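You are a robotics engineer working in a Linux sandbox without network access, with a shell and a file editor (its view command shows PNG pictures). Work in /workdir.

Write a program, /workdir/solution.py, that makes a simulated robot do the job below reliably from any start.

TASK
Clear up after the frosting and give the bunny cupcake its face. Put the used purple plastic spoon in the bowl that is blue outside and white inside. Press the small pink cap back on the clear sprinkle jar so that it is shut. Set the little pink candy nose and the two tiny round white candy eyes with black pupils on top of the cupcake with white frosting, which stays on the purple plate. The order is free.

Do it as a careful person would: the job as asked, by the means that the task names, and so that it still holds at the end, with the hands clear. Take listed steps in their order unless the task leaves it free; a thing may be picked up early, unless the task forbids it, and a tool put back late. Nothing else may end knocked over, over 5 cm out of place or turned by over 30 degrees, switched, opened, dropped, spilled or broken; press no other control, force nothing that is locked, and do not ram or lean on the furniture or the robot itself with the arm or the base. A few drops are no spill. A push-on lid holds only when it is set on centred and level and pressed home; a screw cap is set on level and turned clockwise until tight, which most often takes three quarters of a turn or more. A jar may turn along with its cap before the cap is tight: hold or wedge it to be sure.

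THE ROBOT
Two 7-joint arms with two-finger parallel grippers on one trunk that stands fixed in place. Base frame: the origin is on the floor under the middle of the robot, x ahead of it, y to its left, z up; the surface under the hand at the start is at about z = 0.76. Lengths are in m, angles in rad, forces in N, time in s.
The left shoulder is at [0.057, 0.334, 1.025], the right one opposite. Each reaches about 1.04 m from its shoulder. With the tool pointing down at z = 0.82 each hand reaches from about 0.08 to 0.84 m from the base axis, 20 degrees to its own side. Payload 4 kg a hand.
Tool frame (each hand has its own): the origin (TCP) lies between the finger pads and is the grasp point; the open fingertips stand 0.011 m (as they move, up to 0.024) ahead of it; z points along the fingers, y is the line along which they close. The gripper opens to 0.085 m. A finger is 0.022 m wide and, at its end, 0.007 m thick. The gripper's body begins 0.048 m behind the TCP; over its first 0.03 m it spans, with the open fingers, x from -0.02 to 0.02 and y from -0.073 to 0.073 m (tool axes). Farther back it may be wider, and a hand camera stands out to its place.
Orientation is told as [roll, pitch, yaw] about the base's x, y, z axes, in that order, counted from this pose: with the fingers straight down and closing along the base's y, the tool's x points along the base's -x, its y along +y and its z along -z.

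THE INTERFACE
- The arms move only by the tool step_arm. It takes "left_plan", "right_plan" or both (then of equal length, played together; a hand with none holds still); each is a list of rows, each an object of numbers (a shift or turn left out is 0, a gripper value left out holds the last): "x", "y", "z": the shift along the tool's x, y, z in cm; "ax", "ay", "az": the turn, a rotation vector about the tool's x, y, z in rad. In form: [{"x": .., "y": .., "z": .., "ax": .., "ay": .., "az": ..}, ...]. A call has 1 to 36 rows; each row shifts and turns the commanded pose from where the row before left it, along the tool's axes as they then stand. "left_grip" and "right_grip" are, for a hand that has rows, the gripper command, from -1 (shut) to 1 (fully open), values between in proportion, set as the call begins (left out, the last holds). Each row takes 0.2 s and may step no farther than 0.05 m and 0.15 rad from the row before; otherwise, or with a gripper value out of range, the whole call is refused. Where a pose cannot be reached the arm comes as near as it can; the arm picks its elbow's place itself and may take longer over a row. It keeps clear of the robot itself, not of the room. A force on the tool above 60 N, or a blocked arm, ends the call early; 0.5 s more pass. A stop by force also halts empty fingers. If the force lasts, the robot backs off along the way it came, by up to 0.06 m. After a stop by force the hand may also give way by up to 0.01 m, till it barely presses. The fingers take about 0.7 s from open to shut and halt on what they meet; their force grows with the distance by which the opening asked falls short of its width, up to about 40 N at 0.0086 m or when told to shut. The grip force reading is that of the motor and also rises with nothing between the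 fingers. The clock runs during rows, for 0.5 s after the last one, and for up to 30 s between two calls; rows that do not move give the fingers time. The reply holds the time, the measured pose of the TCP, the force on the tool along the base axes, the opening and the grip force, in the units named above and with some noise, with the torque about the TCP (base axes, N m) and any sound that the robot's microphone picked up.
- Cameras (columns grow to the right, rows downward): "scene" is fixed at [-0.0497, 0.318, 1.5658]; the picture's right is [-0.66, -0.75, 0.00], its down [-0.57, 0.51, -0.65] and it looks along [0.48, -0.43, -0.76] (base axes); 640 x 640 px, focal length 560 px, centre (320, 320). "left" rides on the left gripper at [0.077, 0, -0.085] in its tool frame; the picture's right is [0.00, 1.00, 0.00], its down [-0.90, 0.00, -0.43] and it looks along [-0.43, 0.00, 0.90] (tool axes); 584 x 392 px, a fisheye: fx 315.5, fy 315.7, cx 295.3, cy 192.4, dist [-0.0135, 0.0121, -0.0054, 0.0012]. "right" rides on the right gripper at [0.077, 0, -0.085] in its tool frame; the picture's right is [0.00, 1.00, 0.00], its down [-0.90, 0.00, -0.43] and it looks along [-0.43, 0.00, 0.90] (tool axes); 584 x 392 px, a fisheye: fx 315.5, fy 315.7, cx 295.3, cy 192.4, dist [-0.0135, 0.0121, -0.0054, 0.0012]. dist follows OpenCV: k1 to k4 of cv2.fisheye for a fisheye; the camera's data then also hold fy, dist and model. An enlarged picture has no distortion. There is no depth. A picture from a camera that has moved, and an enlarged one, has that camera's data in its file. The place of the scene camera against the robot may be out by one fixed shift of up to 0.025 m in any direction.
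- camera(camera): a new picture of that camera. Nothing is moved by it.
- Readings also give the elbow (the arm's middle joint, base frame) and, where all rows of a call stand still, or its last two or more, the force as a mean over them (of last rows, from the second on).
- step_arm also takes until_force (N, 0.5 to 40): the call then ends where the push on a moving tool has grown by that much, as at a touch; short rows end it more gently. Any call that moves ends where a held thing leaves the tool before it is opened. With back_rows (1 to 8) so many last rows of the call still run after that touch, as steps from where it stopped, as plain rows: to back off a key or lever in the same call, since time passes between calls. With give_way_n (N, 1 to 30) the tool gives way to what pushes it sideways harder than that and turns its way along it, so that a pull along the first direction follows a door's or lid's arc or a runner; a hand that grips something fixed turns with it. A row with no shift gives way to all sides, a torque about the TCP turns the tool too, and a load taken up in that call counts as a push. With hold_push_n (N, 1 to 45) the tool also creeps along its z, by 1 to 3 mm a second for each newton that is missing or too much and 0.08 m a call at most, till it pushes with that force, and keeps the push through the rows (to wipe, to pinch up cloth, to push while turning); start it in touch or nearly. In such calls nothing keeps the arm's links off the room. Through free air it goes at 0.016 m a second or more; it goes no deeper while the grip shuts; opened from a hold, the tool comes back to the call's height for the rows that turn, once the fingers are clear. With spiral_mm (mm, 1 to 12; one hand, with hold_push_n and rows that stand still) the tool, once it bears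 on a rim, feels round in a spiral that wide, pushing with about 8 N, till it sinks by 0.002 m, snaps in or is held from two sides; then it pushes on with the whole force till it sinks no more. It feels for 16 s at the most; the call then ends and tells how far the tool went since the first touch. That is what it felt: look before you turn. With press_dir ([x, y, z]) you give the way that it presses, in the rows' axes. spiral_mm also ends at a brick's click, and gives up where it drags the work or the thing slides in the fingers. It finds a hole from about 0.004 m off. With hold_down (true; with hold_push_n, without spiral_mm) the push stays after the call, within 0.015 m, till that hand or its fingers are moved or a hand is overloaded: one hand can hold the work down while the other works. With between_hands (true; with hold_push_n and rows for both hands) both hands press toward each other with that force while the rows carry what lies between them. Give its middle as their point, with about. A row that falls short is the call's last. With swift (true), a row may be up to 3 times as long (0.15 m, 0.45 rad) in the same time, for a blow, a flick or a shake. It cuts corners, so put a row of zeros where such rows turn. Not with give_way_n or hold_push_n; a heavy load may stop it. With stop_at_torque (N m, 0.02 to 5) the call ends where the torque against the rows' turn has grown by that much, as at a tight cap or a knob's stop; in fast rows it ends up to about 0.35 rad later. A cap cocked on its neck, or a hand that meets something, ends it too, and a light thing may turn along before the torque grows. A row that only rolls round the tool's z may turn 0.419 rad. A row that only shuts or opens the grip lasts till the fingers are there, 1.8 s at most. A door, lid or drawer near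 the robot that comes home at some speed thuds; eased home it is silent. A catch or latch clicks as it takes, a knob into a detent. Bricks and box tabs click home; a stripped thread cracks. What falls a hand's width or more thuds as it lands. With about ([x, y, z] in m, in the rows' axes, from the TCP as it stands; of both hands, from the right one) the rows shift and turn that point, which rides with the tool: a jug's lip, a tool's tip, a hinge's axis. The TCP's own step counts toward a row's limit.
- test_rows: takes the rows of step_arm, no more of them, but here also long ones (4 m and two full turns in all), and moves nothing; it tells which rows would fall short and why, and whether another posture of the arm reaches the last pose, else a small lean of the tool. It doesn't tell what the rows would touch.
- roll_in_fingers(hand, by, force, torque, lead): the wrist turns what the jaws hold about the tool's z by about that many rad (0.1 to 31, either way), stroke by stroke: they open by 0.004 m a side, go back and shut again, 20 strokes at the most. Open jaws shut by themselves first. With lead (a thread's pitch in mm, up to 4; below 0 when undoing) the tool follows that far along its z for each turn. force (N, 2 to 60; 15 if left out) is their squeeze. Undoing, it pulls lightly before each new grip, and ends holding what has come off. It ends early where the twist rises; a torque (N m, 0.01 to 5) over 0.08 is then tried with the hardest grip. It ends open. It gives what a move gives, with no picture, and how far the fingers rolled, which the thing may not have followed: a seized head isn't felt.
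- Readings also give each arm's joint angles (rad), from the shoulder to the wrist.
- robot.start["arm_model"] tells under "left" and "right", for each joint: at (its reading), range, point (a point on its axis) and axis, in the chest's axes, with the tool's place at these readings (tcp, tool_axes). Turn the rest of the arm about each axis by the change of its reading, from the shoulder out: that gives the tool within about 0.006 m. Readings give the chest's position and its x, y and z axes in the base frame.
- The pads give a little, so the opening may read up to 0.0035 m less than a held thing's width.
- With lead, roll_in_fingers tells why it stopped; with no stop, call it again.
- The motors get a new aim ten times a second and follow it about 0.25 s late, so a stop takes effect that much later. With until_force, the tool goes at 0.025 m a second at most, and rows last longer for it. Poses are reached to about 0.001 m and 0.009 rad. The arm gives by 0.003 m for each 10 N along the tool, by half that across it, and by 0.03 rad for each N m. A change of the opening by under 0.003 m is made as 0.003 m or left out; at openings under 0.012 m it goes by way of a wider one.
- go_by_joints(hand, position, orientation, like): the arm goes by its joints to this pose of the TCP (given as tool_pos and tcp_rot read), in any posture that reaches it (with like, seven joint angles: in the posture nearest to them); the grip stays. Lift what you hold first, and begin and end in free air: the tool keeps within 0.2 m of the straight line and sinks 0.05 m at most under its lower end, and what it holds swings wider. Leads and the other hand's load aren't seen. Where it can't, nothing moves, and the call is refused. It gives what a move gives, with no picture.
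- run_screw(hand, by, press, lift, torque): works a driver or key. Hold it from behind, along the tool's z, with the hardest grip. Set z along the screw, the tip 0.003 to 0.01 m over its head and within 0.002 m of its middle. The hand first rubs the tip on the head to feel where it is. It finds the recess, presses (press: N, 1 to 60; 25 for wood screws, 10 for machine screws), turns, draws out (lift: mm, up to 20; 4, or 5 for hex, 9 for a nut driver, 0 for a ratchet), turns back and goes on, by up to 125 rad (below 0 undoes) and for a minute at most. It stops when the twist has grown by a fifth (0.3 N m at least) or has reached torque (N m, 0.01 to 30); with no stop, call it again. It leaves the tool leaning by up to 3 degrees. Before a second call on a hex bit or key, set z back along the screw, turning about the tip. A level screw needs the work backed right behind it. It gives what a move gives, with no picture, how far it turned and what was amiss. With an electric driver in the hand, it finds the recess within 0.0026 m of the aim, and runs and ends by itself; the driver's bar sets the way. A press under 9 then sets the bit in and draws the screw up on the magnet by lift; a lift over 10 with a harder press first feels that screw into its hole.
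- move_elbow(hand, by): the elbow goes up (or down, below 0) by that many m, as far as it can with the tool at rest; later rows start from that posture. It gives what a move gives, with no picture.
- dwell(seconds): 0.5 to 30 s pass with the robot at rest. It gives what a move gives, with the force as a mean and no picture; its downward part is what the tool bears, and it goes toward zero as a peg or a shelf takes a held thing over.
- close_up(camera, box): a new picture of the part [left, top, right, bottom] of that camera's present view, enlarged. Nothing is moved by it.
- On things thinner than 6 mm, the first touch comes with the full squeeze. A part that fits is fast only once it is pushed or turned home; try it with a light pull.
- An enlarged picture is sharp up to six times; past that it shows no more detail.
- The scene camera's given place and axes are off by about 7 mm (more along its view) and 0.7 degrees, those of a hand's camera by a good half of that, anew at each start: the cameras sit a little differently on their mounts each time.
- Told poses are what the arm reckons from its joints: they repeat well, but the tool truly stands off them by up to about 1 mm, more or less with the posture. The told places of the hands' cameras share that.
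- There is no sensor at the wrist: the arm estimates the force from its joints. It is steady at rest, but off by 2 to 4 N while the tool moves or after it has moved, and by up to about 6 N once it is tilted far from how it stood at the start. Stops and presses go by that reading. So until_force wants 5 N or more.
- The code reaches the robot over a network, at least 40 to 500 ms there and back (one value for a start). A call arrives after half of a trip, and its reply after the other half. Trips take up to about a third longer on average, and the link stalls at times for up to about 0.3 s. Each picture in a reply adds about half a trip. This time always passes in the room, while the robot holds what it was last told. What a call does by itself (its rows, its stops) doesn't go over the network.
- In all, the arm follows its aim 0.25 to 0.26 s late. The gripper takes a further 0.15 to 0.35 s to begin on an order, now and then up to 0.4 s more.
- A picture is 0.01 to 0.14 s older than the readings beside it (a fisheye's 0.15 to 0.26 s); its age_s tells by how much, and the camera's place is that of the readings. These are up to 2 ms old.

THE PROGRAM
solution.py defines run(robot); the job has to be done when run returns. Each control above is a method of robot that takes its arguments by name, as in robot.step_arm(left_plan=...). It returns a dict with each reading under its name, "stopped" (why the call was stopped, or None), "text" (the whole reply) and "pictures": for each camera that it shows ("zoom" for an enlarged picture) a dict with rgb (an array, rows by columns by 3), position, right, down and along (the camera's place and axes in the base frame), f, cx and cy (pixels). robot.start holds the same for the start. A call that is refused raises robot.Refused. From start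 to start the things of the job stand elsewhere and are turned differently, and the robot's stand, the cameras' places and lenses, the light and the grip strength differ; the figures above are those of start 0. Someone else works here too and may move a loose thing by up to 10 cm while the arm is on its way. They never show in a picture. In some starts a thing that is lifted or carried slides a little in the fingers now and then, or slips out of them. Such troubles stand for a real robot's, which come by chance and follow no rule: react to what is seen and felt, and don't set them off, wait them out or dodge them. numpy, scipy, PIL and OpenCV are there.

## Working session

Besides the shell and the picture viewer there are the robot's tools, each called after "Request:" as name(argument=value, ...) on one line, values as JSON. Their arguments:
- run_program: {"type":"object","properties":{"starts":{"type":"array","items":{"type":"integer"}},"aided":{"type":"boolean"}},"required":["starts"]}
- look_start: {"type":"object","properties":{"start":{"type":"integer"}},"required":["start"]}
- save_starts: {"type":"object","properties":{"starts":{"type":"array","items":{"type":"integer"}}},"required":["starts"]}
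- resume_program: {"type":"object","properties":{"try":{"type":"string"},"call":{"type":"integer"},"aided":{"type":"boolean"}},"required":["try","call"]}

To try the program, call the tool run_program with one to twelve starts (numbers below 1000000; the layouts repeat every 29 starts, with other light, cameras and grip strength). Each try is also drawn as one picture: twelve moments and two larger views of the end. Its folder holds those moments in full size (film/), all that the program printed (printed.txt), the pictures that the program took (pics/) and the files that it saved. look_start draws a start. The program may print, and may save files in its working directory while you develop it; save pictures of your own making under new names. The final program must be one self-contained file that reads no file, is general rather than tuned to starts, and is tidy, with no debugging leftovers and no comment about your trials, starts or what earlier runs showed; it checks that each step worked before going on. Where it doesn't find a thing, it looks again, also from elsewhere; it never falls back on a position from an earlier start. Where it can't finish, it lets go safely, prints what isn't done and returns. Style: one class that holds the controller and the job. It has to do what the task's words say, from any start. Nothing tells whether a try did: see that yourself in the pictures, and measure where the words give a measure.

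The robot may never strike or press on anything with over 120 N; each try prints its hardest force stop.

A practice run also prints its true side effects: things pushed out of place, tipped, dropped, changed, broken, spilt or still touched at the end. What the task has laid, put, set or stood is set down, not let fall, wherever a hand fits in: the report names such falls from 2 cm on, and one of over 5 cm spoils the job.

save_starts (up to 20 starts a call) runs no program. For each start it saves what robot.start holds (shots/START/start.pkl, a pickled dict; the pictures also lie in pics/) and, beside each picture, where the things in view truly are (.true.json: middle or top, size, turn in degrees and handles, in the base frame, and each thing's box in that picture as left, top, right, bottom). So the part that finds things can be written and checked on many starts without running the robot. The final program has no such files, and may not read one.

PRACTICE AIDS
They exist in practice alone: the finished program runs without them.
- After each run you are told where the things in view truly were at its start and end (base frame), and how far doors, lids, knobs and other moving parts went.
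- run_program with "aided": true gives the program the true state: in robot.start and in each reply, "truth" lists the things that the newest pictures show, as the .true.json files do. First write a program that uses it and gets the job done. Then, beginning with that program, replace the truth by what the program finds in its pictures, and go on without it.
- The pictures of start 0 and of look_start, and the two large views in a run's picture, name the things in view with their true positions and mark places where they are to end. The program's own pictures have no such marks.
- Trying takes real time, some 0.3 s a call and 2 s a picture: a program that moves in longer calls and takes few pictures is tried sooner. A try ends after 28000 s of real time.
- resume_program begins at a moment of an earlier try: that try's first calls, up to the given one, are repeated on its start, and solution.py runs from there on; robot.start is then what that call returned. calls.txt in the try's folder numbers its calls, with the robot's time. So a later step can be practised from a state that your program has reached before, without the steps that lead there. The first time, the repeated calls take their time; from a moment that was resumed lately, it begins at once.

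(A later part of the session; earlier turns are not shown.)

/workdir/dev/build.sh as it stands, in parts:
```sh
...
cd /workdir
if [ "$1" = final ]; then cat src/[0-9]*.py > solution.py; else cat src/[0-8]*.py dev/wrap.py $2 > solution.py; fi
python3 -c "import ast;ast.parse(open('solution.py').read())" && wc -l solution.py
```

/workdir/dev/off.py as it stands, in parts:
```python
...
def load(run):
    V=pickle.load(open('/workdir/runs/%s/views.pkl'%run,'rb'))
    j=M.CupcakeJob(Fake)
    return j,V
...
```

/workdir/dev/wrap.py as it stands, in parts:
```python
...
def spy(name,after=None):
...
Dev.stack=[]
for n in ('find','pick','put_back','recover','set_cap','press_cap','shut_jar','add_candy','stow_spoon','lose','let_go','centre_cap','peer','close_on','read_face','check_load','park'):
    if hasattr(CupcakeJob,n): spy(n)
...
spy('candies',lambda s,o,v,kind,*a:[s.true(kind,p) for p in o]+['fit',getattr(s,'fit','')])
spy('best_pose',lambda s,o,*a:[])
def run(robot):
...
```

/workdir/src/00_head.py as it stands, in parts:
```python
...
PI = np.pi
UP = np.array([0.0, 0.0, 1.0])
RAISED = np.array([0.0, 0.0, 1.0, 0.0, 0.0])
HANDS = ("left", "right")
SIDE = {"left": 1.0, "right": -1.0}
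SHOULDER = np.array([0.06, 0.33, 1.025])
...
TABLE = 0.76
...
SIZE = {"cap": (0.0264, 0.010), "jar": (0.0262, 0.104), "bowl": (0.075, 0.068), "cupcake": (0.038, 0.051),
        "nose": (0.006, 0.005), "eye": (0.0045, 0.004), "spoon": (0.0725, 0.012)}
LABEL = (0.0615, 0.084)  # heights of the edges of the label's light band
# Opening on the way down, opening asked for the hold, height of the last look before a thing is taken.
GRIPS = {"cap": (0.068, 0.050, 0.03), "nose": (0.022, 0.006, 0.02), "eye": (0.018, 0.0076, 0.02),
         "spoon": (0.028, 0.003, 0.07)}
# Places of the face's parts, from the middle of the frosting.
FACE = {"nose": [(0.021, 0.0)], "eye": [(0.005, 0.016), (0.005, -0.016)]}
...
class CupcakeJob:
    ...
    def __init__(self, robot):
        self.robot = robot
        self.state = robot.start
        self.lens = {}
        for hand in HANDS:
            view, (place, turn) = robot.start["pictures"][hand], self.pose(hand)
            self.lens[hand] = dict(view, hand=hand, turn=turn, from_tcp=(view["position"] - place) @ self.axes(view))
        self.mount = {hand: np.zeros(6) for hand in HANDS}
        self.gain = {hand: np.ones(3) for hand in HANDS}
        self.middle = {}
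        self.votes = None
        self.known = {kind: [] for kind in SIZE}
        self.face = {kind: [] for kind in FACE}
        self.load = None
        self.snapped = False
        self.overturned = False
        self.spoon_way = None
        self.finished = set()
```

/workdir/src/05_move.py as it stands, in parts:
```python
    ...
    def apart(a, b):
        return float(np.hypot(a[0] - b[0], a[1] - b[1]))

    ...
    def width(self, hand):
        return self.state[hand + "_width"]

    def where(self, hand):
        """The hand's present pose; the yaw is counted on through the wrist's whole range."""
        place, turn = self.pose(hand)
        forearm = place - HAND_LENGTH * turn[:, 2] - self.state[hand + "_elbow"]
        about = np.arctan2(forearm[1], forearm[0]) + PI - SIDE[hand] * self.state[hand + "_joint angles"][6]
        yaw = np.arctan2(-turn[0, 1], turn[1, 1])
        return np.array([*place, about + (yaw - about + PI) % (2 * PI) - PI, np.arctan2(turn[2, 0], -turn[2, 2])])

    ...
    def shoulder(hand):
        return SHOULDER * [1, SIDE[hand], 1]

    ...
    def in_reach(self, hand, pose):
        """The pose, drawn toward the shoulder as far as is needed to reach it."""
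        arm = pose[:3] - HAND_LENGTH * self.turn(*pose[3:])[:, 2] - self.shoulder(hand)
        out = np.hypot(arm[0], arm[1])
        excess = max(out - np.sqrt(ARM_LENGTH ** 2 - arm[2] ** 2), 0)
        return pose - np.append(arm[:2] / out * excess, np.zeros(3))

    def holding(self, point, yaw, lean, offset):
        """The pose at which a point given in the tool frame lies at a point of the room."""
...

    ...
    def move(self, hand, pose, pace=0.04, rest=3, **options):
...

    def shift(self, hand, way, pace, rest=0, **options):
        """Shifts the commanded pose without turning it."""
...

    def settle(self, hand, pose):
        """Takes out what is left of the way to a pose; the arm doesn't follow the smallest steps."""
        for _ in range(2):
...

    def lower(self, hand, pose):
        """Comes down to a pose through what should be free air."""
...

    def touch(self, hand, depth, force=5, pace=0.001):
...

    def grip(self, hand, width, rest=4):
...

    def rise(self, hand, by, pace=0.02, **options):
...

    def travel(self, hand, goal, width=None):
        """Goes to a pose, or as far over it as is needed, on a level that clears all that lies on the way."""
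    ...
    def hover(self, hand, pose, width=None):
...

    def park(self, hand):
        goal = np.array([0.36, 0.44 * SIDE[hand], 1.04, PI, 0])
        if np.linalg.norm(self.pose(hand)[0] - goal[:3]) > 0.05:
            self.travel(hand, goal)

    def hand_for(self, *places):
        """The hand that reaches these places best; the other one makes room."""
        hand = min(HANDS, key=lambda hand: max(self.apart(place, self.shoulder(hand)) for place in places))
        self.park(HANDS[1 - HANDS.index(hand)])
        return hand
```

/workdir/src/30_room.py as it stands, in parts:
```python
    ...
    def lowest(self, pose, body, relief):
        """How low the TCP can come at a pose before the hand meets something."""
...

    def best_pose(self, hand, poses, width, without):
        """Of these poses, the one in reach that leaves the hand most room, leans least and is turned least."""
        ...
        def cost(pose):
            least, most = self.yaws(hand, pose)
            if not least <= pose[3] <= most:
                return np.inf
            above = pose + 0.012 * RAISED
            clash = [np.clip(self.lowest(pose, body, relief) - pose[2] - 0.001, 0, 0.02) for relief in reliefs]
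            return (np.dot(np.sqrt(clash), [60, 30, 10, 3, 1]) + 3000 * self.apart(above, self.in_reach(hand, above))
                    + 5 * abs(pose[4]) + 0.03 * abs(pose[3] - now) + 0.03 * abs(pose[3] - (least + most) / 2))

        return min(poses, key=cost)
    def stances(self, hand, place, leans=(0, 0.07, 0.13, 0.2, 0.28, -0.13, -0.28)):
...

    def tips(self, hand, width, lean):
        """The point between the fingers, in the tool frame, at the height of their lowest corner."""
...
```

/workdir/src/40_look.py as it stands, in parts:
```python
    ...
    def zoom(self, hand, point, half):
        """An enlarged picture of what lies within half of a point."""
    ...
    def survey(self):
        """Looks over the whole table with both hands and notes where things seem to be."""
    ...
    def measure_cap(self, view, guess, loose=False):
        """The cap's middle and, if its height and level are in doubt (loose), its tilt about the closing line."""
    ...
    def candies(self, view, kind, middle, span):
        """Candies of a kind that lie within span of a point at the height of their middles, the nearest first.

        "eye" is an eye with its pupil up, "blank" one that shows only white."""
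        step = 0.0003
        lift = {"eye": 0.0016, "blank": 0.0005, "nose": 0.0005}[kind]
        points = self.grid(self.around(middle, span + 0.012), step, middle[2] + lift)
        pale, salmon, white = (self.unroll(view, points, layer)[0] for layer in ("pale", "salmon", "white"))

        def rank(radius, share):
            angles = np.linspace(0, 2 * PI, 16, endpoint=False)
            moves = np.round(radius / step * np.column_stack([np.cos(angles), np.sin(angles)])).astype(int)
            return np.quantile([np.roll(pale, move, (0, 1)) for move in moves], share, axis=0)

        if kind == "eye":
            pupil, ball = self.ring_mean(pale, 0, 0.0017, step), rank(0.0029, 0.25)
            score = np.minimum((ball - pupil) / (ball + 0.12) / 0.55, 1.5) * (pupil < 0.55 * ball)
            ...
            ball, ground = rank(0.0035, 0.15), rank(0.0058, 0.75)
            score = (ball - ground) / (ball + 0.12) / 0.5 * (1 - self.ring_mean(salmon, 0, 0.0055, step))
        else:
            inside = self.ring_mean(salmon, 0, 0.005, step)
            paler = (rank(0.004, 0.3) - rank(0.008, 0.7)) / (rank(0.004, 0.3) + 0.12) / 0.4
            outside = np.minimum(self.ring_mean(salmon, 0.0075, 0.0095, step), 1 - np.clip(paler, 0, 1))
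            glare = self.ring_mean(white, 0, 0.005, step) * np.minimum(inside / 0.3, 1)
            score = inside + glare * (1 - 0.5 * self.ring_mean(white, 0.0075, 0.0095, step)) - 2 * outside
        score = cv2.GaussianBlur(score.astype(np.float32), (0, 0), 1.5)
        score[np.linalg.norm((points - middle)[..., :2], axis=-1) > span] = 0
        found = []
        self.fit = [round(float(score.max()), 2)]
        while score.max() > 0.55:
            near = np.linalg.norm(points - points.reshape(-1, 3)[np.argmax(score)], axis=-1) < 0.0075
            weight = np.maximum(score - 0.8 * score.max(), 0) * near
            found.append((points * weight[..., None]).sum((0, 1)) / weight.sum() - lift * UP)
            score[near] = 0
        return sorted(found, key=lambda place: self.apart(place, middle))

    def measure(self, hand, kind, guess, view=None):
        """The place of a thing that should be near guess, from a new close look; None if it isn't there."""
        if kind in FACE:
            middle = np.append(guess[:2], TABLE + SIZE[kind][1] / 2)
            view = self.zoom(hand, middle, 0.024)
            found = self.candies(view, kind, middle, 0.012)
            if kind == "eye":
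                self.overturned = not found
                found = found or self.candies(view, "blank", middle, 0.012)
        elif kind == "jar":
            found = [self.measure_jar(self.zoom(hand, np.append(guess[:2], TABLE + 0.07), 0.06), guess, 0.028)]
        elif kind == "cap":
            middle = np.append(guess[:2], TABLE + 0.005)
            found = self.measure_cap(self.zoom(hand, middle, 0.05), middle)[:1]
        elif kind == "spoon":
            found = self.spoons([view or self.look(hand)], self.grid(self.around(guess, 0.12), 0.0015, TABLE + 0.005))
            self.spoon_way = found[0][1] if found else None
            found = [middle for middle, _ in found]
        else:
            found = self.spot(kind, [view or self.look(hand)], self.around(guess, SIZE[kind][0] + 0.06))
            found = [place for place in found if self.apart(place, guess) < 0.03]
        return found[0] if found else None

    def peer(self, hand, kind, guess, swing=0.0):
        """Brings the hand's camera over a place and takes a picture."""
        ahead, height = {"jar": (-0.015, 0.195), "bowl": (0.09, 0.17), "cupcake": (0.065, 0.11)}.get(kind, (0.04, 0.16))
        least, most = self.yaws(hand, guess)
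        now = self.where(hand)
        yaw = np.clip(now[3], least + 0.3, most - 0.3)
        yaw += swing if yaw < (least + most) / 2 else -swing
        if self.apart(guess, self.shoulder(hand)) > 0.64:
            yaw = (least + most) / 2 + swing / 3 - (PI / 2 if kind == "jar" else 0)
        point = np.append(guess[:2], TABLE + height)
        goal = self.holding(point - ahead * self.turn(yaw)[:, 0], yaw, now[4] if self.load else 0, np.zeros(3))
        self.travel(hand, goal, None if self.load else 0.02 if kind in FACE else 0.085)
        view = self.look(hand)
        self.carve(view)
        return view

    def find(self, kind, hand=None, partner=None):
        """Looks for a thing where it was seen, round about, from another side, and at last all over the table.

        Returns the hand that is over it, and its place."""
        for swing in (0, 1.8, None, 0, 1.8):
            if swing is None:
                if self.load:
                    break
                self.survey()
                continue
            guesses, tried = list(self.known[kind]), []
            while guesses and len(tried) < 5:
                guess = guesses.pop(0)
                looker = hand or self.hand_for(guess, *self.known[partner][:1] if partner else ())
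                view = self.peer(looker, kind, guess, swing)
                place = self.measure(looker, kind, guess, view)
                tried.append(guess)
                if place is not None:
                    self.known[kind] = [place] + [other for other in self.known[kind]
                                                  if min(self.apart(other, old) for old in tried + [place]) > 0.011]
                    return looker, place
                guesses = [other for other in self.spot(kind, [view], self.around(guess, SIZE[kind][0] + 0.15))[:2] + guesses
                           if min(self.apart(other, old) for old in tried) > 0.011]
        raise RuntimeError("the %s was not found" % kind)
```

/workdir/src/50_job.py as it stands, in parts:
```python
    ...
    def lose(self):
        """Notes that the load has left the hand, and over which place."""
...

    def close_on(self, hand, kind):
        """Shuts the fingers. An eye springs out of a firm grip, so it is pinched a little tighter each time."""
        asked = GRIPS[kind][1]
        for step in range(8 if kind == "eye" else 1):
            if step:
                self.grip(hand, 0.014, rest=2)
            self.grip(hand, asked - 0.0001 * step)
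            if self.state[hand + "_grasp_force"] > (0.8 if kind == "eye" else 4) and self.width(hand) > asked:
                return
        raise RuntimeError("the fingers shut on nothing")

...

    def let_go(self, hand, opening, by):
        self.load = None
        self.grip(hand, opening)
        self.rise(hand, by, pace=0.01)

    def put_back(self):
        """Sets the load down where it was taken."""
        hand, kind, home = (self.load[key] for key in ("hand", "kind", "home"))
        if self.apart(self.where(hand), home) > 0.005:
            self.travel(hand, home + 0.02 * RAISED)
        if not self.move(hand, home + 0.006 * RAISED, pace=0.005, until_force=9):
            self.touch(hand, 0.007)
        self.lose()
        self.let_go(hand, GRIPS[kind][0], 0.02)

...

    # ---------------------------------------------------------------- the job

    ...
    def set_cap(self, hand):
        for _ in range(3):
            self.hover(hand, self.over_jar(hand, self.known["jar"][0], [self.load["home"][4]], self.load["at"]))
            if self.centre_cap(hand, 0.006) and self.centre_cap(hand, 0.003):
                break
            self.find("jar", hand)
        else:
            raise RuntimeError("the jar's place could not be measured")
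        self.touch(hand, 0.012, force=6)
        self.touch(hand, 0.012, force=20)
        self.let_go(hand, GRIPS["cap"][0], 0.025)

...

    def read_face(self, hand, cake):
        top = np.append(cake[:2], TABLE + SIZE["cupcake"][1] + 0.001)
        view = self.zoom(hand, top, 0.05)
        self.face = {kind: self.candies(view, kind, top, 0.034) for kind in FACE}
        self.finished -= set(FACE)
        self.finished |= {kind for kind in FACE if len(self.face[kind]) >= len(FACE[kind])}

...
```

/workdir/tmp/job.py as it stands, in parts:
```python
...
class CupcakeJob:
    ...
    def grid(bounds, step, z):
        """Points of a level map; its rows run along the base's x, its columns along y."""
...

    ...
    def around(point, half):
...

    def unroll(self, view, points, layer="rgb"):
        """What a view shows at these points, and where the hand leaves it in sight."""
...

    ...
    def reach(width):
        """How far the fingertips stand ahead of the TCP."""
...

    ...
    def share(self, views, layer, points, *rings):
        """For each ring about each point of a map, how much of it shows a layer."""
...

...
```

Request:
run_program(starts=[29,5,6], aided=true)

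```text
start 29: the program ran to its end; ended at 346 s after 220 calls; force stops 1, the hardest at 60 N; side effects: none; picture: runs/014_start29/film.png
truly, at the start (base frame, m): plastic spoon middle [0.295, -0.181, 0.766], turned 63.0 degrees; cereal bowl middle [0.518, -0.15, 0.794], turned 90.0 degrees; sprinkle jar middle [0.346, 0.171, 0.812], turned -173.0 degrees; candy nose middle [0.575, 0.167, 0.762], turned 112.0 degrees; frosted cupcake middle [0.355, 0.019, 0.789]; candy eye middle [0.474, 0.249, 0.762], turned -170.0 degrees; candy eye middle [0.541, 0.056, 0.762], turned -127.0 degrees; golden syrup bottle flip lid middle [0.57, 0.5, 0.931], turned to -0.0 degrees (shut 0.0, open 150.0); golden syrup bottle middle [0.57, 0.5, 0.843], turned 110.0 degrees; sugar bunny ear middle [0.395, -0.039, 0.765], turned 114.0 degrees; sugar bunny ear middle [0.407, -0.012, 0.765], turned 98.0 degrees; plastic plate middle [0.353, 0.0, 0.77], turned 93.0 degrees; liquorice whisker middle [0.331, -0.043, 0.764], turned 150.0 degrees; plastic spoon middle [0.413, 0.475, 0.766], turned -174.0 degrees; liquorice whisker middle [0.319, -0.018, 0.764], turned 120.0 degrees; jar cap middle [0.38, 0.24, 0.765], turned 90.0 degrees
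truly, at the end (base frame, m): plastic spoon middle [0.295, -0.181, 0.766], turned 63.0 degrees; cereal bowl middle [0.518, -0.15, 0.794], turned 90.0 degrees; sprinkle jar middle [0.346, 0.171, 0.812], turned -173.0 degrees; candy nose middle [0.575, 0.167, 0.762], turned 112.0 degrees; frosted cupcake middle [0.355, 0.019, 0.789]; candy eye middle [0.474, 0.249, 0.762], turned -170.0 degrees; candy eye middle [0.528, 0.073, 0.762], turned -125.0 degrees; sugar bunny ear middle [0.407, -0.012, 0.765], turned 98.0 degrees; sugar bunny ear middle [0.395, -0.039, 0.765], turned 114.0 degrees; plastic plate middle [0.353, 0.0, 0.77], turned 93.0 degrees; sponge middle [0.738, 0.045, 0.776]; jar cap middle [0.38, 0.24, 0.765], turned 90.0 degrees; liquorice whisker middle [0.331, -0.043, 0.764], turned 150.0 degrees; sugar bunny ear middle [0.731, -0.098, 0.765], turned 130.0 degrees; plastic plate middle [0.698, -0.14, 0.77], turned 86.0 degrees; sugar bunny ear middle [0.738, -0.135, 0.765], turned 82.0 degrees
truly, parts that move: golden syrup bottle flip lid turns from 0 (shut) to 150 (open) degrees: -0 at the start, -0 to -0 on the way, -0 at the end; turntable platter turns from 0 (shut) to 360 (open) degrees: 0 at the start, 0 to 0 on the way, 0 at the end

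start 5: the program ran to its end; ended at 364 s after 228 calls; force stops 3, the hardest at 60 N; side effects: none; picture: runs/014_start5/film.png
truly, at the start (base frame, m): plastic spoon middle [0.487, -0.32, 0.766], turned 39.0 degrees; cereal bowl middle [0.489, -0.153, 0.794], turned -98.0 degrees; sprinkle jar middle [0.469, 0.398, 0.812], turned 113.0 degrees; candy nose middle [0.58, 0.053, 0.762], turned 8.0 degrees; frosted cupcake middle [0.352, 0.063, 0.789]; candy eye middle [0.373, 0.19, 0.762], turned 34.0 degrees; golden syrup bottle flip lid middle [0.62, 0.5, 0.931], turned to -0.0 degrees (shut 0.0, open 150.0); jar cap middle [0.43, 0.24, 0.765], turned 90.0 degrees; golden syrup bottle middle [0.62, 0.5, 0.843], turned 110.0 degrees; sugar bunny ear middle [0.392, 0.005, 0.765], turned 114.0 degrees; sugar bunny ear middle [0.404, 0.032, 0.765], turned 98.0 degrees; liquorice whisker middle [0.328, 0.001, 0.764], turned 150.0 degrees; plastic spoon middle [0.41, 0.519, 0.766], turned -174.0 degrees; plastic plate middle [0.35, 0.044, 0.77], turned 93.0 degrees; liquorice whisker middle [0.316, 0.026, 0.764], turned 120.0 degrees; liquorice whisker middle [0.295, 0.05, 0.764], turned 90.0 degrees
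truly, at the end (base frame, m): plastic spoon middle [0.487, -0.32, 0.766], turned 39.0 degrees; cereal bowl middle [0.489, -0.153, 0.794], turned -98.0 degrees; sprinkle jar middle [0.469, 0.398, 0.812], turned 113.0 degrees; candy nose middle [0.58, 0.053, 0.762], turned 8.0 degrees; frosted cupcake middle [0.352, 0.063, 0.789]; candy eye middle [0.476, 0.183, 0.762], turned -87.0 degrees; candy eye middle [0.372, 0.193, 0.762], turned 39.0 degrees; jar cap middle [0.43, 0.24, 0.765], turned 90.0 degrees; plastic plate middle [0.35, 0.044, 0.77], turned 93.0 degrees; sugar bunny ear middle [0.404, 0.032, 0.765], turned 98.0 degrees; liquorice whisker middle [0.316, 0.026, 0.764], turned 120.0 degrees; sugar bunny ear middle [0.392, 0.005, 0.765], turned 114.0 degrees; liquorice whisker middle [0.328, 0.001, 0.764], turned 150.0 degrees; plastic spoon middle [0.41, 0.519, 0.766], turned -174.0 degrees; turntable platter middle [0.665, -0.43, 0.823], turned to 0.0 degrees (shut 0.0, open 360.0); sponge middle [0.735, 0.089, 0.776]
truly, parts that move: golden syrup bottle flip lid turns from 0 (shut) to 150 (open) degrees: -0 at the start, -0 to -0 on the way, -0 at the end; turntable platter turns from 0 (shut) to 360 (open) degrees: 0 at the start, 0 to 0 on the way, 0 at the end

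start 6: the program crashed; ended at 20 s after 6 calls; force stops 0; side effects: none; picture: runs/014_start6/film.png
truly, at the start (base frame, m): plastic spoon middle [0.381, -0.454, 0.766], turned -122.0 degrees; cereal bowl middle [0.515, -0.276, 0.794], turned 90.0 degrees; sprinkle jar middle [0.615, 0.217, 0.812], turned -84.0 degrees; candy nose middle [0.488, -0.096, 0.762], turned -45.0 degrees; frosted cupcake middle [0.352, -0.107, 0.789]; jar cap middle [0.43, 0.19, 0.765], turned 90.0 degrees; sugar bunny ear middle [0.392, -0.165, 0.765], turned 114.0 degrees; sugar bunny ear middle [0.404, -0.138, 0.765], turned 98.0 degrees; plastic plate middle [0.35, -0.126, 0.77], turned 93.0 degrees; liquorice whisker middle [0.328, -0.169, 0.764], turned 150.0 degrees; liquorice whisker middle [0.316, -0.144, 0.764], turned 120.0 degrees; liquorice whisker middle [0.296, -0.12, 0.764], turned 90.0 degrees; plastic spoon middle [0.41, 0.349, 0.766], turned -174.0 degrees; golden syrup bottle flip lid middle [0.62, 0.45, 0.931], turned to -0.0 degrees (shut 0.0, open 150.0); golden syrup bottle middle [0.62, 0.45, 0.843], turned 110.0 degrees
truly, at the end (base frame, m): plastic spoon middle [0.381, -0.454, 0.766], turned -122.0 degrees; cereal bowl middle [0.515, -0.276, 0.794], turned 90.0 degrees; sprinkle jar middle [0.615, 0.217, 0.812], turned -84.0 degrees; candy nose middle [0.488, -0.096, 0.762], turned -45.0 degrees; frosted cupcake middle [0.352, -0.107, 0.789]; candy eye middle [0.507, -0.147, 0.762], turned 93.0 degrees; candy eye middle [0.531, 0.031, 0.762], turned 10.0 degrees; golden syrup bottle flip lid middle [0.62, 0.45, 0.931], turned to -0.0 degrees (shut 0.0, open 150.0); jar cap middle [0.43, 0.19, 0.765], turned 90.0 degrees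; golden syrup bottle middle [0.62, 0.45, 0.843], turned 110.0 degrees; plastic spoon middle [0.41, 0.349, 0.766], turned -174.0 degrees; ramekin middle [0.725, 0.395, 0.783], turned 90.0 degrees; turntable platter middle [0.665, -0.48, 0.823], turned to 0.0 degrees (shut 0.0, open 360.0); liquorice whisker middle [0.328, -0.169, 0.764], turned 150.0 degrees; sugar bunny ear middle [0.392, -0.165, 0.765], turned 114.0 degrees; cake turntable middle [0.665, -0.48, 0.786], turned 90.0 degrees
truly, parts that move: golden syrup bottle flip lid turns from 0 (shut) to 150 (open) degrees: -0 at the start, -0 to -0 on the way, -0 at the end; turntable platter turns from 0 (shut) to 360 (open) degrees: 0 at the start, 0 to 0 on the way, 0 at the end
Traceback (most recent call last):
  File "solution.py", line 1099, in run
    try: MAIN(job)
         ~~~~^^^^^
  File "solution.py", line 1117, in MAIN
    state=dict(p=np.array(E[0]['centre']),rest=[np.array(e['centre']) for e in E[1:]])
                          ~^^^
IndexError: list index out of range
```

```bash
cd /workdir; for s in 29 5; do cut -c1-175 runs/014_start$s/eye.txt; done
```

```text
air 0.0082 w0.0086 g 0.1 z0.8099 fz-0.4
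air 0.008 w0.0090 g 0.1 z0.8099 fz-0.3
air 0.0078 w0.0082 g 0.1 z0.8099 fz-0.3
air 0.0076 w0.0082 g 0.0 z0.8099 fz-0.3
air 0.0074 w0.0082 g 0.2 z0.8099 fz-0.3
air 0.0072 w0.0082 g 0.1 z0.8099 fz-0.4
P 0 0.0078 z0 0.7850 | w0.0086 g 0.5 z0.7851 fz-0.7 | w0.0086 g 0.9 | w0.0086 g 0.6 HELD ([0.0, 0.0, 19.0], 2)
P 3 0.0078 z0 0.7851 | w0.0082 g 4.8 z0.7851 fz 3.3 | w0.0082 g 5.3 | w0.0082 g 5.0 HELD ([0.0, 0.0, 20.0], 0)
P 6 0.0078 z0 0.7850 | w0.0082 g 1.4 z0.7853 fz 7.3 | w0.0082 g 1.5 | w0.0082 g 1.6 HELD ([-2.0, 0.0, 19.0], 0)
P 0 0.0076 z0 0.7851 | w0.0082 g 0.0 z0.7852 fz-1.3 | w0.0082 g 0.0 | w0.0082 g 0.1 no ([0.0, 0.0, 0.0], 0)
P 3 0.0076 z0 0.7849 | w0.0082 g 0.1 z0.7871 fz 6.7 | w0.0074 g 0.0 | w0.0074 g 0.0 no ([-2.0, 2.0, 0.0], 0)
P 6 0.0076 z0 0.7852 | w0.0074 g 7.2 z0.7852 fz 8.1 | w0.0082 g 0.0 | w0.0082 g 0.1 no ([-1.0, 1.0, 0.0], 0)
P 0 0.008 z0 0.7853 | w0.0082 g 0.0 z0.7854 fz-0.8 | w0.0082 g 0.0 | w0.0082 g 0.1 no ([0.0, 1.0, 0.0], 0)
P 3 0.008 z0 0.7850 | w0.0082 g 0.0 z0.7891 fz-0.2 stopped in row 2 (left hand): the held thing left the tool; the commanded pose is now the  |  |  no ([-3.0, 8.0, 0.0], 0)
P 3 0.0074 z0 0.7851 | w0.0082 g 0.5 z0.7851 fz 4.5 | w0.0082 g 1.0 | w0.0082 g 1.0 HELD ([-1.0, 0.0, 19.0], 0)
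P 6 0.0074 z0 0.7849 | w0.0082 g 4.7 z0.7851 fz-1.3 stopped in row 1 (left hand): the held thing left the tool; the commanded pose is now the  |  |  no ([2.0, 0.0, 0.0], 0)
P roll 0 z0 0.7849 | w0.0000 g23.6 z0.7888 fz 0.0 fingers rolled: 0.0 strokes: 0 stopped: the grip shut on nothing | w0.0000 g24.4 | w0.0000 g24.4 no ([0.0, -1.0, 0.0], 0)
P 0 0.0078 z0 0.7851 | w0.0082 g 1.1 z0.7852 fz-0.5 | w0.0082 g 0.5 | w0.0082 g 0.1 HELD ([0.0, 1.0, 19.0], 1)
P 3 0.0078 z0 0.7850 | w0.0082 g 1.2 z0.7851 fz 4.4 | w0.0082 g 0.9 | w0.0082 g 0.7 HELD ([0.0, 0.0, 20.0], 0)
P 6 0.0078 z0 0.7850 | w0.0090 g 1.2 z0.7854 fz-0.9 stopped in row 2 (left hand): the force on the tool passed its limit at 60 N (the readings |  |  no ([2.0, -1.0, 0.0], 0)
P 0 0.0076 z0 0.7852 | w0.0082 g 0.8 z0.7854 fz 0.7 | w0.0082 g 1.2 | w0.0082 g 1.5 HELD ([-1.0, 0.0, 19.0], 1)
P 3 0.0076 z0 0.7851 | w0.0082 g 7.8 z0.7851 fz 6.1 | w0.0074 g 0.1 | w0.0074 g 0.1 no ([-1.0, 0.0, 0.0], 0)
P 6 0.0076 z0 0.7851 | w0.0082 g 5.4 z0.7852 fz 8.0 | w0.0082 g 5.4 | w0.0082 g 4.7 HELD ([-1.0, 0.0, 19.0], 0)
P 0 0.008 z0 0.7852 | w0.0082 g 0.2 z0.7856 fz-1.8 | w0.0082 g 0.5 | w0.0082 g 0.9 HELD ([0.0, 0.0, 19.0], 0)
P 3 0.008 z0 0.7850 | w0.0086 g 7.4 z0.7852 fz 4.2 | w0.0086 g 7.5 | w0.0086 g 7.7 HELD ([0.0, 1.0, 20.0], 3)
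P 3 0.0074 z0 0.7851 | w0.0070 g 0.4 z0.7872 fz 6.1 | w0.0062 g 0.1 | w0.0062 g 0.1 no ([-4.0, 2.0, 0.0], 0)
P 6 0.0074 z0 0.7850 | w0.0082 g 8.6 z0.7851 fz-0.6 stopped in row 2 (left hand): the held thing left the tool; the commanded pose is now the  |  |  no ([0.0, 1.0, 0.0], 0)
P roll 0 z0 0.7849 | w0.0000 g23.8 z0.7887 fz-1.1 stops so far: 1, the hardest at 60 N fingers rolled: 0.0 strokes: 0 stopped: the grip shut on nothing | w0.0000 g23.9 | w0.00
air 0.0082 w0.0084 g 0.1 z0.8100 fz 0.4
air 0.008 w0.0084 g 0.0 z0.8100 fz 0.3
air 0.0078 w0.0072 g 0.1 z0.8100 fz 0.4
air 0.0076 w0.0084 g 0.0 z0.8100 fz 0.3
air 0.0074 w0.0068 g 0.1 z0.8100 fz 0.3
air 0.0072 w0.0076 g 0.1 z0.8100 fz 0.2
P 0 0.0078 z0 0.7844 | w0.0084 g 2.2 z0.7845 fz-0.7 | w0.0084 g 1.7 | w0.0084 g 2.0 HELD ([-1.0, -1.0, 19.0], 0)
P 3 0.0078 z0 0.7846 | w0.0080 g 0.0 z0.7846 fz 7.9 | w0.0080 g 0.6 | w0.0080 g 0.1 HELD ([-1.0, 0.0, 19.0], 0)
P 6 0.0078 z0 0.7846 | w0.0072 g 5.5 z0.7864 fz-1.3 stopped in row 3 (left hand): the held thing left the tool; the commanded pose is now the  |  |  no ([-1.0, 0.0, 0.0], 0)
P 0 0.0076 z0 0.7845 | w0.0080 g 1.7 z0.7846 fz-0.7 | w0.0080 g 1.7 | w0.0080 g 2.5 HELD ([-1.0, 1.0, 20.0], 0)
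P 3 0.0076 z0 0.7847 | w0.0023 g 0.0 z0.7874 fz 5.3 stopped in row 3 (left hand): the force on the tool passed its limit at 60 N (the readings |  |  no ([0.0, 0.0, 0.0], 0)
P 6 0.0076 z0 0.7845 | w0.0080 g 4.2 z0.7848 fz12.1 | w0.0080 g 5.1 | w0.0080 g 4.5 HELD ([-1.0, 1.0, 20.0], 0)
P 0 0.008 z0 0.7847 | w0.0080 g 0.8 z0.7848 fz-0.3 | w0.0080 g 1.7 | w0.0080 g 1.4 HELD ([-1.0, 1.0, 20.0], 0)
P 3 0.008 z0 0.7847 | w0.0080 g 0.1 z0.7928 fz-0.8 stopped in row 5 (left hand): the held thing left the tool; the commanded pose is now the  |  |  no ([-1.0, 0.0, 0.0], 0)
P 3 0.0074 z0 0.7847 | w0.0110 g 0.1 z0.7850 fz-2.3 stopped in row 2 (left hand): the force on the tool passed its limit at 60 N (the readings |  |  no ([0.0, 0.0, 0.0], 0)
P 6 0.0074 z0 0.7847 | w0.0034 g 0.1 z0.7886 fz-0.9 stopped in row 4 (left hand): the held thing left the tool; the commanded pose is now the  |  |  no ([4.0, 0.0, 0.0], 0)
P roll 0 z0 0.7846 | w0.0000 g28.5 z0.7885 fz-1.6 stops so far: 2, the hardest at 60 N fingers rolled: 0.0 strokes: 0 stopped: the grip shut on nothing | w0.0000 g29.3 | w0.00
P 0 0.0078 z0 0.7843 | w0.0080 g 0.5 z0.7845 fz 0.4 | w0.0080 g 0.5 | w0.0080 g 0.8 HELD ([0.0, 1.0, 20.0], 0)
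P 3 0.0078 z0 0.7847 | w0.0068 g 0.0 z0.7875 fz-0.6 stopped in row 3 (left hand): the force on the tool passed its limit at 60 N (the readings |  |  no ([2.0, -1.0, 0.0], 0)
P 6 0.0078 z0 0.7846 | w0.0034 g 0.0 z0.7886 fz-0.6 stopped in row 5 (left hand): the held thing left the tool; the commanded pose is now the  |  |  no ([-2.0, 2.0, 0.0], 0)
P 0 0.0076 z0 0.7843 | w0.0080 g 0.4 z0.7844 fz 0.4 | w0.0080 g 0.2 | w0.0080 g 0.1 HELD ([0.0, 0.0, 20.0], 1)
P 3 0.0076 z0 0.7848 | w0.0076 g 3.4 z0.7850 fz 6.5 | w0.0076 g 4.0 | w0.0076 g 3.5 HELD ([-1.0, 2.0, 19.0], 0)
P 6 0.0076 z0 0.7847 | w0.0080 g 5.8 z0.7845 fz14.3 | w0.0080 g 5.3 | w0.0080 g 5.5 HELD ([0.0, 1.0, 20.0], 0)
P 0 0.008 z0 0.7849 | w0.0080 g 1.1 z0.7850 fz-1.3 | w0.0080 g 1.1 | w0.0080 g 1.7 HELD ([-1.0, 1.0, 20.0], 0)
P 3 0.008 z0 0.7847 | w0.0084 g 2.0 z0.7848 fz 6.9 | w0.0084 g 1.6 | w0.0084 g 0.9 HELD ([0.0, 0.0, 20.0], 0)
P 3 0.0074 z0 0.7845 | w0.0046 g 0.1 z0.7921 fz-2.4 stopped in row 4 (left hand): the held thing left the tool; the commanded pose is now the  |  |  no ([-2.0, 1.0, 0.0], 0)
P 6 0.0074 z0 0.7846 | w0.0080 g 6.2 z0.7846 fz 0.5 stopped in row 1 (left hand): the held thing left the tool; the commanded pose is now the  |  |  no ([-1.0, 0.0, 0.0], 0)
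P roll 0 z0 0.7845 | w0.0000 g30.7 z0.7883 fz-1.2 stops so far: 3, the hardest at 60 N fingers rolled: 0.0 strokes: 0 stopped: the jaws are shut, and hold nothing | w0.0000 g3
```

```bash
cd /workdir
python3 - <<'EOF'
import re
def sub(f,a,b,n=1):
    s=open('src/'+f).read(); assert s.count(a)>=1,(f,a); open('src/'+f,'w').write(s.replace(a,b) if n==0 else s.replace(a,b,n))
# head
sub('00_head.py','''RAISED = np.array([0.0, 0.0, 1.0, 0.0, 0.0])
''','''RAISED = np.array([0.0, 0.0, 1.0, 0.0, 0.0])
UPRIGHT = np.array([1.0, 1.0, 1.0, 1.0, 0.0])
''')
sub('00_head.py','''# Opening on the way down, opening asked for the hold, height of the last look before a thing is taken.
GRIPS = {"cap": (0.068, 0.050, 0.03), "nose": (0.022, 0.006, 0.02), "eye": (0.018, 0.0076, 0.02),
         "spoon": (0.028, 0.003, 0.07)}''','''# Opening on the way down, opening asked for the hold, height of the last look before a thing is taken.
# An eye is a small dome that springs out of a firm grip, so it is only just pinched.
GRIPS = {"cap": (0.068, 0.050, 0.03), "nose": (0.022, 0.006, 0.033), "eye": (0.018, 0.0078, 0.033),
         "spoon": (0.028, 0.003, 0.07)}''')
sub('00_head.py','''        self.spoon_way = None
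''','''        self.spoon_way = None
        self.swing = 0.0
''')
# move
sub('05_move.py','''        goal = np.array([0.36, 0.44 * SIDE[hand], 1.04, PI, 0])''','''        goal = np.array([0.36, 0.48 * SIDE[hand], 1.04, PI, 0])''')
sub('05_move.py','''        """The hand that reaches these places best; the other one makes room."""
        hand = min(HANDS, key=lambda hand: max(self.apart(place, self.shoulder(hand)) for place in places))
        self.park(HANDS[1 - HANDS.index(hand)])
        return hand
''','''        """The hand that reaches these places best."""
        return min(HANDS, key=lambda hand: max(self.apart(place, self.shoulder(hand)) for place in places))

    def serves(self, hand, place):
        return SIDE[hand] * place[1] > -0.3 and 0.12 < self.apart(place, self.shoulder(hand)) < 0.85
''')
# room
sub('30_room.py','''            above = pose + 0.012 * RAISED
            clash = [np.clip(self.lowest(pose, body, relief) - pose[2] - 0.001, 0, 0.02) for relief in reliefs]
            return (np.dot(np.sqrt(clash), [60, 30, 10, 3, 1]) + 3000 * self.apart(above, self.in_reach(hand, above))
                    + 5 * abs(pose[4]) + 0.03 * abs(pose[3] - now) + 0.03 * abs(pose[3] - (least + most) / 2))
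''','''            above, outward = pose + 0.012 * RAISED, (pose[:3] - self.shoulder(hand)) * [1, 1, 0]
            inward = max(-self.turn(*pose[3:])[:, 2] @ outward / np.linalg.norm(outward), 0)
            clash = [np.clip(self.lowest(pose, body, relief) - pose[2] - 0.001, 0, 0.02) for relief in reliefs]
            return (np.dot(np.sqrt(clash), [60, 30, 10, 3, 1]) + 3000 * self.apart(above, self.in_reach(hand, above))
                    + 5 * abs(pose[4]) + 10 * inward ** 2 + 0.04 * abs(pose[3] - now) + 0.02 * abs(pose[3] - (least + most) / 2))
''')
# look
sub('40_look.py','''        pale, salmon, white = (self.unroll(view, points, layer)[0] for layer in ("pale", "salmon", "white"))
''','''        (pale, seen), (salmon, _), (white, _) = (self.unroll(view, points, name) for name in ("pale", "salmon", "white"))
''')
sub('40_look.py','''        score = cv2.GaussianBlur(score.astype(np.float32), (0, 0), 1.5)
        score[''','''        score = cv2.GaussianBlur(score.astype(np.float32), (0, 0), 1.5) * seen
        score[''')
sub('40_look.py','''        while score.max() > 0.55:
            near = np.linalg.norm(points - points.reshape(-1, 3)[np.argmax(score)], axis=-1) < 0.0075''','''        while score.max() > (0.72 if kind == "nose" else 0.55):
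            near = np.linalg.norm(points - points.reshape(-1, 3)[np.argmax(score)], axis=-1) < 0.0075''')
sub('40_look.py','''            view = self.zoom(hand, middle, 0.024)
            found = self.candies(view, kind, middle, 0.012)
            if kind == "eye":
                self.overturned = not found
                found = found or self.candies(view, "blank", middle, 0.012)
''','''            view = self.zoom(hand, middle, 0.024)
            found = self.candies(view, kind, middle, 0.012)
            if kind == "eye" and found:
                self.overturned = False
            elif kind == "eye" and (blanks := self.candies(view, "blank", middle, 0.012)):
                pupils = self.candies(view, kind, blanks[0], 0.005)
                found, self.overturned = pupils or blanks, not pupils
            found = [place for place in found if all(self.apart(place, cake) > 0.036 for cake in self.known["cupcake"][:1])]
''')
sub('40_look.py','''        ahead, height = {"jar": (-0.015, 0.195), "bowl": (0.09, 0.17), "cupcake": (0.065, 0.11)}.get(kind, (0.04, 0.16))
''','''        self.park(HANDS[1 - HANDS.index(hand)])
        ahead, height = {"jar": (-0.015, 0.195), "bowl": (0.03, 0.19), "cupcake": (0.045, 0.11)}.get(kind, (0.04, 0.16))
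''')
sub('40_look.py','''        for swing in (0, 1.8, None, 0, 1.8):''','''        for swing in (self.swing, 1.8, None, 0, 1.8):''')
sub('40_look.py','''                looker = hand or self.hand_for(guess, *self.known[partner][:1] if partner else ())
''','''                looker = hand or self.hand_for(guess, *self.known[partner][:1] if partner else ())
                if not self.serves(looker, guess) or self.load and self.apart(guess, self.known[kind][0]) > 0.2:
                    continue
''')
s=open('src/50_job.py').read()
a=s.index('    def close_on('); b=s.index('    def let_go(')
s=s[:a]+'''    def grasp(self, hand, kind, pose, asked):
        """Comes down till the fingertips touch beside a thing, and shuts them."""
        opening = GRIPS[kind][0]
        self.move(hand, pose + (SIZE[kind][1] + 0.006) * RAISED, pace=0.015, width=opening)
        self.lower(hand, pose + 0.007 * RAISED)
        self.settle(hand, pose + 0.007 * RAISED)
        on_plate = any(self.apart(pose, cake) < 0.1 for cake in self.known["cupcake"][:1])
        if not self.touch(hand, 0.014) or self.where(hand)[2] > pose[2] + (0.0065 if on_plate else 0.003):
            raise RuntimeError("the fingers did not come down beside the %s" % kind)
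        if kind not in FACE:
            self.shift(hand, (self.reach(asked + 0.004) - self.reach(opening) + 0.001) * UP, 0.005)
        self.grip(hand, asked)

    def take_up(self, hand, kind, place):
        """Notes where the thing just gripped lies in the tool frame."""
        (radius, height), (tcp, turn) = SIZE[kind], self.pose(hand)
        middle = np.append(place[:2], TABLE + height / 2)
        angles = np.linspace(0, 2 * PI, 24)
        outline = radius * np.column_stack([np.cos(angles), np.sin(angles), 0 * angles])
        if kind == "spoon":
            outline = np.outer(np.linspace(-radius, radius, 24), self.spoon_way)
        self.load = {"hand": hand, "kind": kind, "home": self.where(hand), "at": (middle - tcp) @ turn,
                     "shape": (middle - tcp + outline - height / 2 * UP) @ turn}

    def pick(self, hand, kind, place, stances):
        """Takes a thing from the table in the best of these stances, and sees that it came along."""
        opening, asked, look = GRIPS[kind]

        def pose_at(place, yaw, lean):
            return self.holding(np.append(place[:2], TABLE), yaw, lean, self.tips(hand, opening, lean))

        pose = self.best_pose(hand, [pose_at(place, *stance) for stance in stances], opening,
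                              (place, min(SIZE[kind][0], 0.03) + 0.006))
        self.hover(hand, self.in_reach(hand, pose + look * RAISED), 0.06 if kind == "spoon" else opening)
        seen = self.measure(hand, kind, place)
        if seen is None or self.apart(seen, place) > 0.01:
            raise RuntimeError("the %s has been moved" % kind)
        for tighter in (0, 0.0001, 0.0002, 0.0003):
            self.known[kind][0] = place = seen
            self.grasp(hand, kind, pose_at(place, *pose[3:]), asked - tighter)
            self.take_up(hand, kind, place)
            self.known[kind].pop(0)
            self.rise(hand, look if kind in FACE else 0.014, pace=0.005)
            if kind not in FACE or (seen := self.measure(hand, kind, place)) is None:
                return self.check_load()
            self.lose()
        raise RuntimeError("the %s stays on the table" % kind)

    def check_load(self, view=None):
        """Feels that the load is still between the fingers, and sees where a cap sits in them."""
        hand, kind = self.load["hand"], self.load["kind"]
        if self.width(hand) < GRIPS[kind][1] + (-0.0013 if kind == "eye" else 0.002):
            self.lose()
            raise RuntimeError("the %s is not between the fingers" % kind)
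        if kind == "cap":
            place, turn = self.pose(hand)
            guess = place + turn @ self.load["at"]
            seen = self.measure_cap(view or self.zoom(hand, guess, 0.05), guess)[0]
            if seen is None:
                raise RuntimeError("the cap does not sit right in the fingers")
            self.load["at"] = (seen - place) @ turn

'''+s[b:]
a=s.index('    def put_back('); b=s.index('    # ---------------------------------------------------------------- the job')
s=s[:a]+'''    def put_back(self, home):
        """Sets the load down where the hand has this pose."""
        hand, kind = self.load["hand"], self.load["kind"]
        if self.apart(self.where(hand), home) > 0.005:
            self.travel(hand, home + 0.02 * RAISED)
        if not self.move(hand, home + 0.006 * RAISED, pace=0.005, until_force=9):
            self.touch(hand, 0.007)
        self.lose()
        self.let_go(hand, GRIPS[kind][0], 0.02)

    def recover(self):
        """Leaves both hands empty, upright and in free air."""
        for last in (False, False, True):
            try:
                if self.load:
                    here = self.where(self.load["hand"])
                    self.put_back(here + (self.load["home"] - here) * (RAISED if last else 1))
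                for hand in HANDS:
                    if self.where(hand)[2] < 0.9:
                        self.let_go(hand, self.width(hand) + 0.008, 0.905 - self.where(hand)[2])
                    if abs(self.where(hand)[4]) > 0.3:
                        self.travel(hand, self.where(hand) * UPRIGHT)
                return
            except (RuntimeError, self.robot.Refused) as trouble:
                print("While backing off:", trouble)

    def bring_over(self, hand, kind, plan, above):
        """Holds the load above the pose that plan gives for a thing's place, anew if the thing is moved meanwhile."""
        before = None
        for _ in range(4):
            place = self.find(kind, hand)[1]
            pose = plan(place)
            self.hover(hand, pose + above * RAISED)
            if any(other is not None and self.apart(other, place) < 0.012
                   for other in (before, self.measure(hand, kind, place))):
                self.check_load()
                return pose
            before = place
        raise RuntimeError("the place of the %s could not be measured" % kind)

'''+s[b:]
a=s.index('    def read_face(')
s=s[:a]+'''    def read_face(self, hand):
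        """Looks from above which candies lie on the cupcake. Tells how many there are of each kind."""
        top = np.append(self.find("cupcake", hand)[1][:2], TABLE + SIZE["cupcake"][1] + 0.001)
        view = self.zoom(hand, top, 0.05)
        self.face = {kind: self.candies(view, kind, top, 0.034) for kind in FACE}
        self.finished -= set(FACE)
        self.finished |= {kind for kind in FACE if len(self.face[kind]) >= len(FACE[kind])}
        return {kind: len(places) for kind, places in self.face.items()}

    def add_candy(self, kind):
        def plan(cake):
            height = TABLE + SIZE["cupcake"][1] + SIZE[kind][1] / 2 + 0.0015
            slot = max((np.append(cake[:2] + slot, height) for slot in FACE[kind]),
                       key=lambda slot: min([self.apart(slot, other) for other in sum(self.face.values(), [])] + [1]))
            poses = [self.holding(slot, *stance, self.load["at"]) for stance in self.stances(hand, cake, [self.load["home"][4]])]
            return self.best_pose(hand, poses, 0.016, (cake, 0.04))

        hand, place = self.find(kind, partner="cupcake")
        self.pick(hand, kind, place, self.stances(hand, place))
        self.known[kind].append(place)
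        self.lower(hand, self.bring_over(hand, "cupcake", plan, 0.018))
        self.lose()
        self.let_go(hand, self.width(hand) + 0.006, 0.02)
        before = len(self.face[kind])
        for self.swing in (0.0, 1.8):
            if self.read_face(hand)[kind] > before:
                self.known[kind] = self.known[kind][1:-1]
                return
        raise RuntimeError("the %s is not seen on the cupcake" % kind)

    def stow_spoon(self):
        """Lays the spoon into the bowl head first, leaning as it will come to rest."""
        def plan(bowl):
            low = np.append(bowl[:2], TABLE + 0.046)
            poses = [self.holding(low - 0.027 * head * self.turn(yaw)[:, 0], yaw, lean, self.load["at"])
                     for yaw, lean in self.stances(hand, bowl, [-0.52 * head])]
            return self.best_pose(hand, poses, 0.03, (bowl, SIZE["bowl"][0] + 0.015))

        hand, spoon = self.find("spoon", partner="bowl")
        heading = np.arctan2(self.spoon_way[1], self.spoon_way[0])
        self.pick(hand, "spoon", spoon, [(heading + PI * half, 0) for half in range(-2, 4)])
        head = self.spoon_way @ self.pose(hand)[1][:, 0]
        pose = self.bring_over(hand, "bowl", plan, 0.075)
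        self.lower(hand, pose + 0.022 * RAISED)
        self.touch(hand, 0.035, pace=0.002)
        self.lose()
        self.let_go(hand, 0.03, 0.09)
        self.move(hand, self.where(hand) * UPRIGHT, rest=0)
        bowl = self.known["bowl"][0]
        inside, = self.share([self.peer(hand, "bowl", bowl)], "violet", self.grid(self.around(bowl, 0.07), 0.002, TABLE + 0.04), (0, 0.06))
        self.fit = inside[35, 35]
        if inside[35, 35] < 0.04:
            raise RuntimeError("the spoon is not seen in the bowl")
        self.finished.add("spoon")

    def attempt(self, name, step):
        try:
            if self.votes is None:
                self.survey()
            step()
            self.swing = 0.0
        except (RuntimeError, self.robot.Refused) as trouble:
            print("At the %s: %s" % (name, trouble))
            self.swing = 1.2 - min(self.swing, 1.2)
            self.recover()

    def run(self):
        steps = {"cap": (self.shut_jar, "the jar is not shut"),
                 "nose": (lambda: self.add_candy("nose"), "the nose is not on the cupcake"),
                 "eye": (lambda: self.add_candy("eye"), "an eye is not on the cupcake"),
                 "spoon": (self.stow_spoon, "the spoon is not in the bowl")}
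        tries = {"cap": 3, "nose": 3, "eye": 5, "spoon": 3}
        while todo := [name for name in steps if name not in self.finished and tries[name]]:
            tries[todo[0]] -= 1
            self.attempt(todo[0], steps[todo[0]][0])
        self.attempt("end", lambda: [self.park(hand) for hand in HANDS])
        for name, (_, undone) in steps.items():
            if name not in self.finished:
                print("Not done:", undone)
'''
s=s.replace('''        self.touch(hand, 0.012, force=6)
        self.touch(hand, 0.012, force=20)
''','''        if not self.touch(hand, 0.016, force=6):
            raise RuntimeError("the cap did not meet the jar")
        self.touch(hand, 0.012, force=20)
        self.lose()
''')
open('src/50_job.py','w').write(s)
w=open('dev/wrap.py').read()
w=w.replace("'close_on','read_face','check_load','park'","'grasp','bring_over','check_load'").replace("spy('best_pose'","spy('read_face',lambda s,o,*a:[str(o)])\nspy('stow_spoon',lambda s,o,*a:['violet',s.fit])\nspy('best_pose'").replace("'add_candy','stow_spoon',","'add_candy',")
open('dev/wrap.py','w').write(w)
EOF
dev/build.sh dev; cd dev; timeout 500 python3 t_candy.py 013_start13 013_start4 2>&1 | tail -30 | cut -c1-200
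```

```text
1146 solution.py
('blank', 'table', 'absent') 16 [0.   0.   0.02 0.71 1.35]
('eye', 'table', 'absent') 16 [0.   0.   0.   0.53 1.05]
('eye', 'table', 'err') 19 mean [-0.57  0.6 ] max [1.05 1.1 ]
('eye', 'table', 'there') 19 [1.   1.01 1.04 1.07 1.1 ]
('nose', 'table', 'absent') 23 [0.   0.   0.01 0.14 0.66]
('nose', 'table', 'err') 12 mean [-0.74  1.29] max [1.44 1.9 ]
('nose', 'table', 'there') 12 [0.89 0.9  1.   1.6  1.81]
[('013_start4', 91, 'eye', 1, 0, [1.05]), ('013_start4', 91, 'blank', 1, 0, [1.35])]
```

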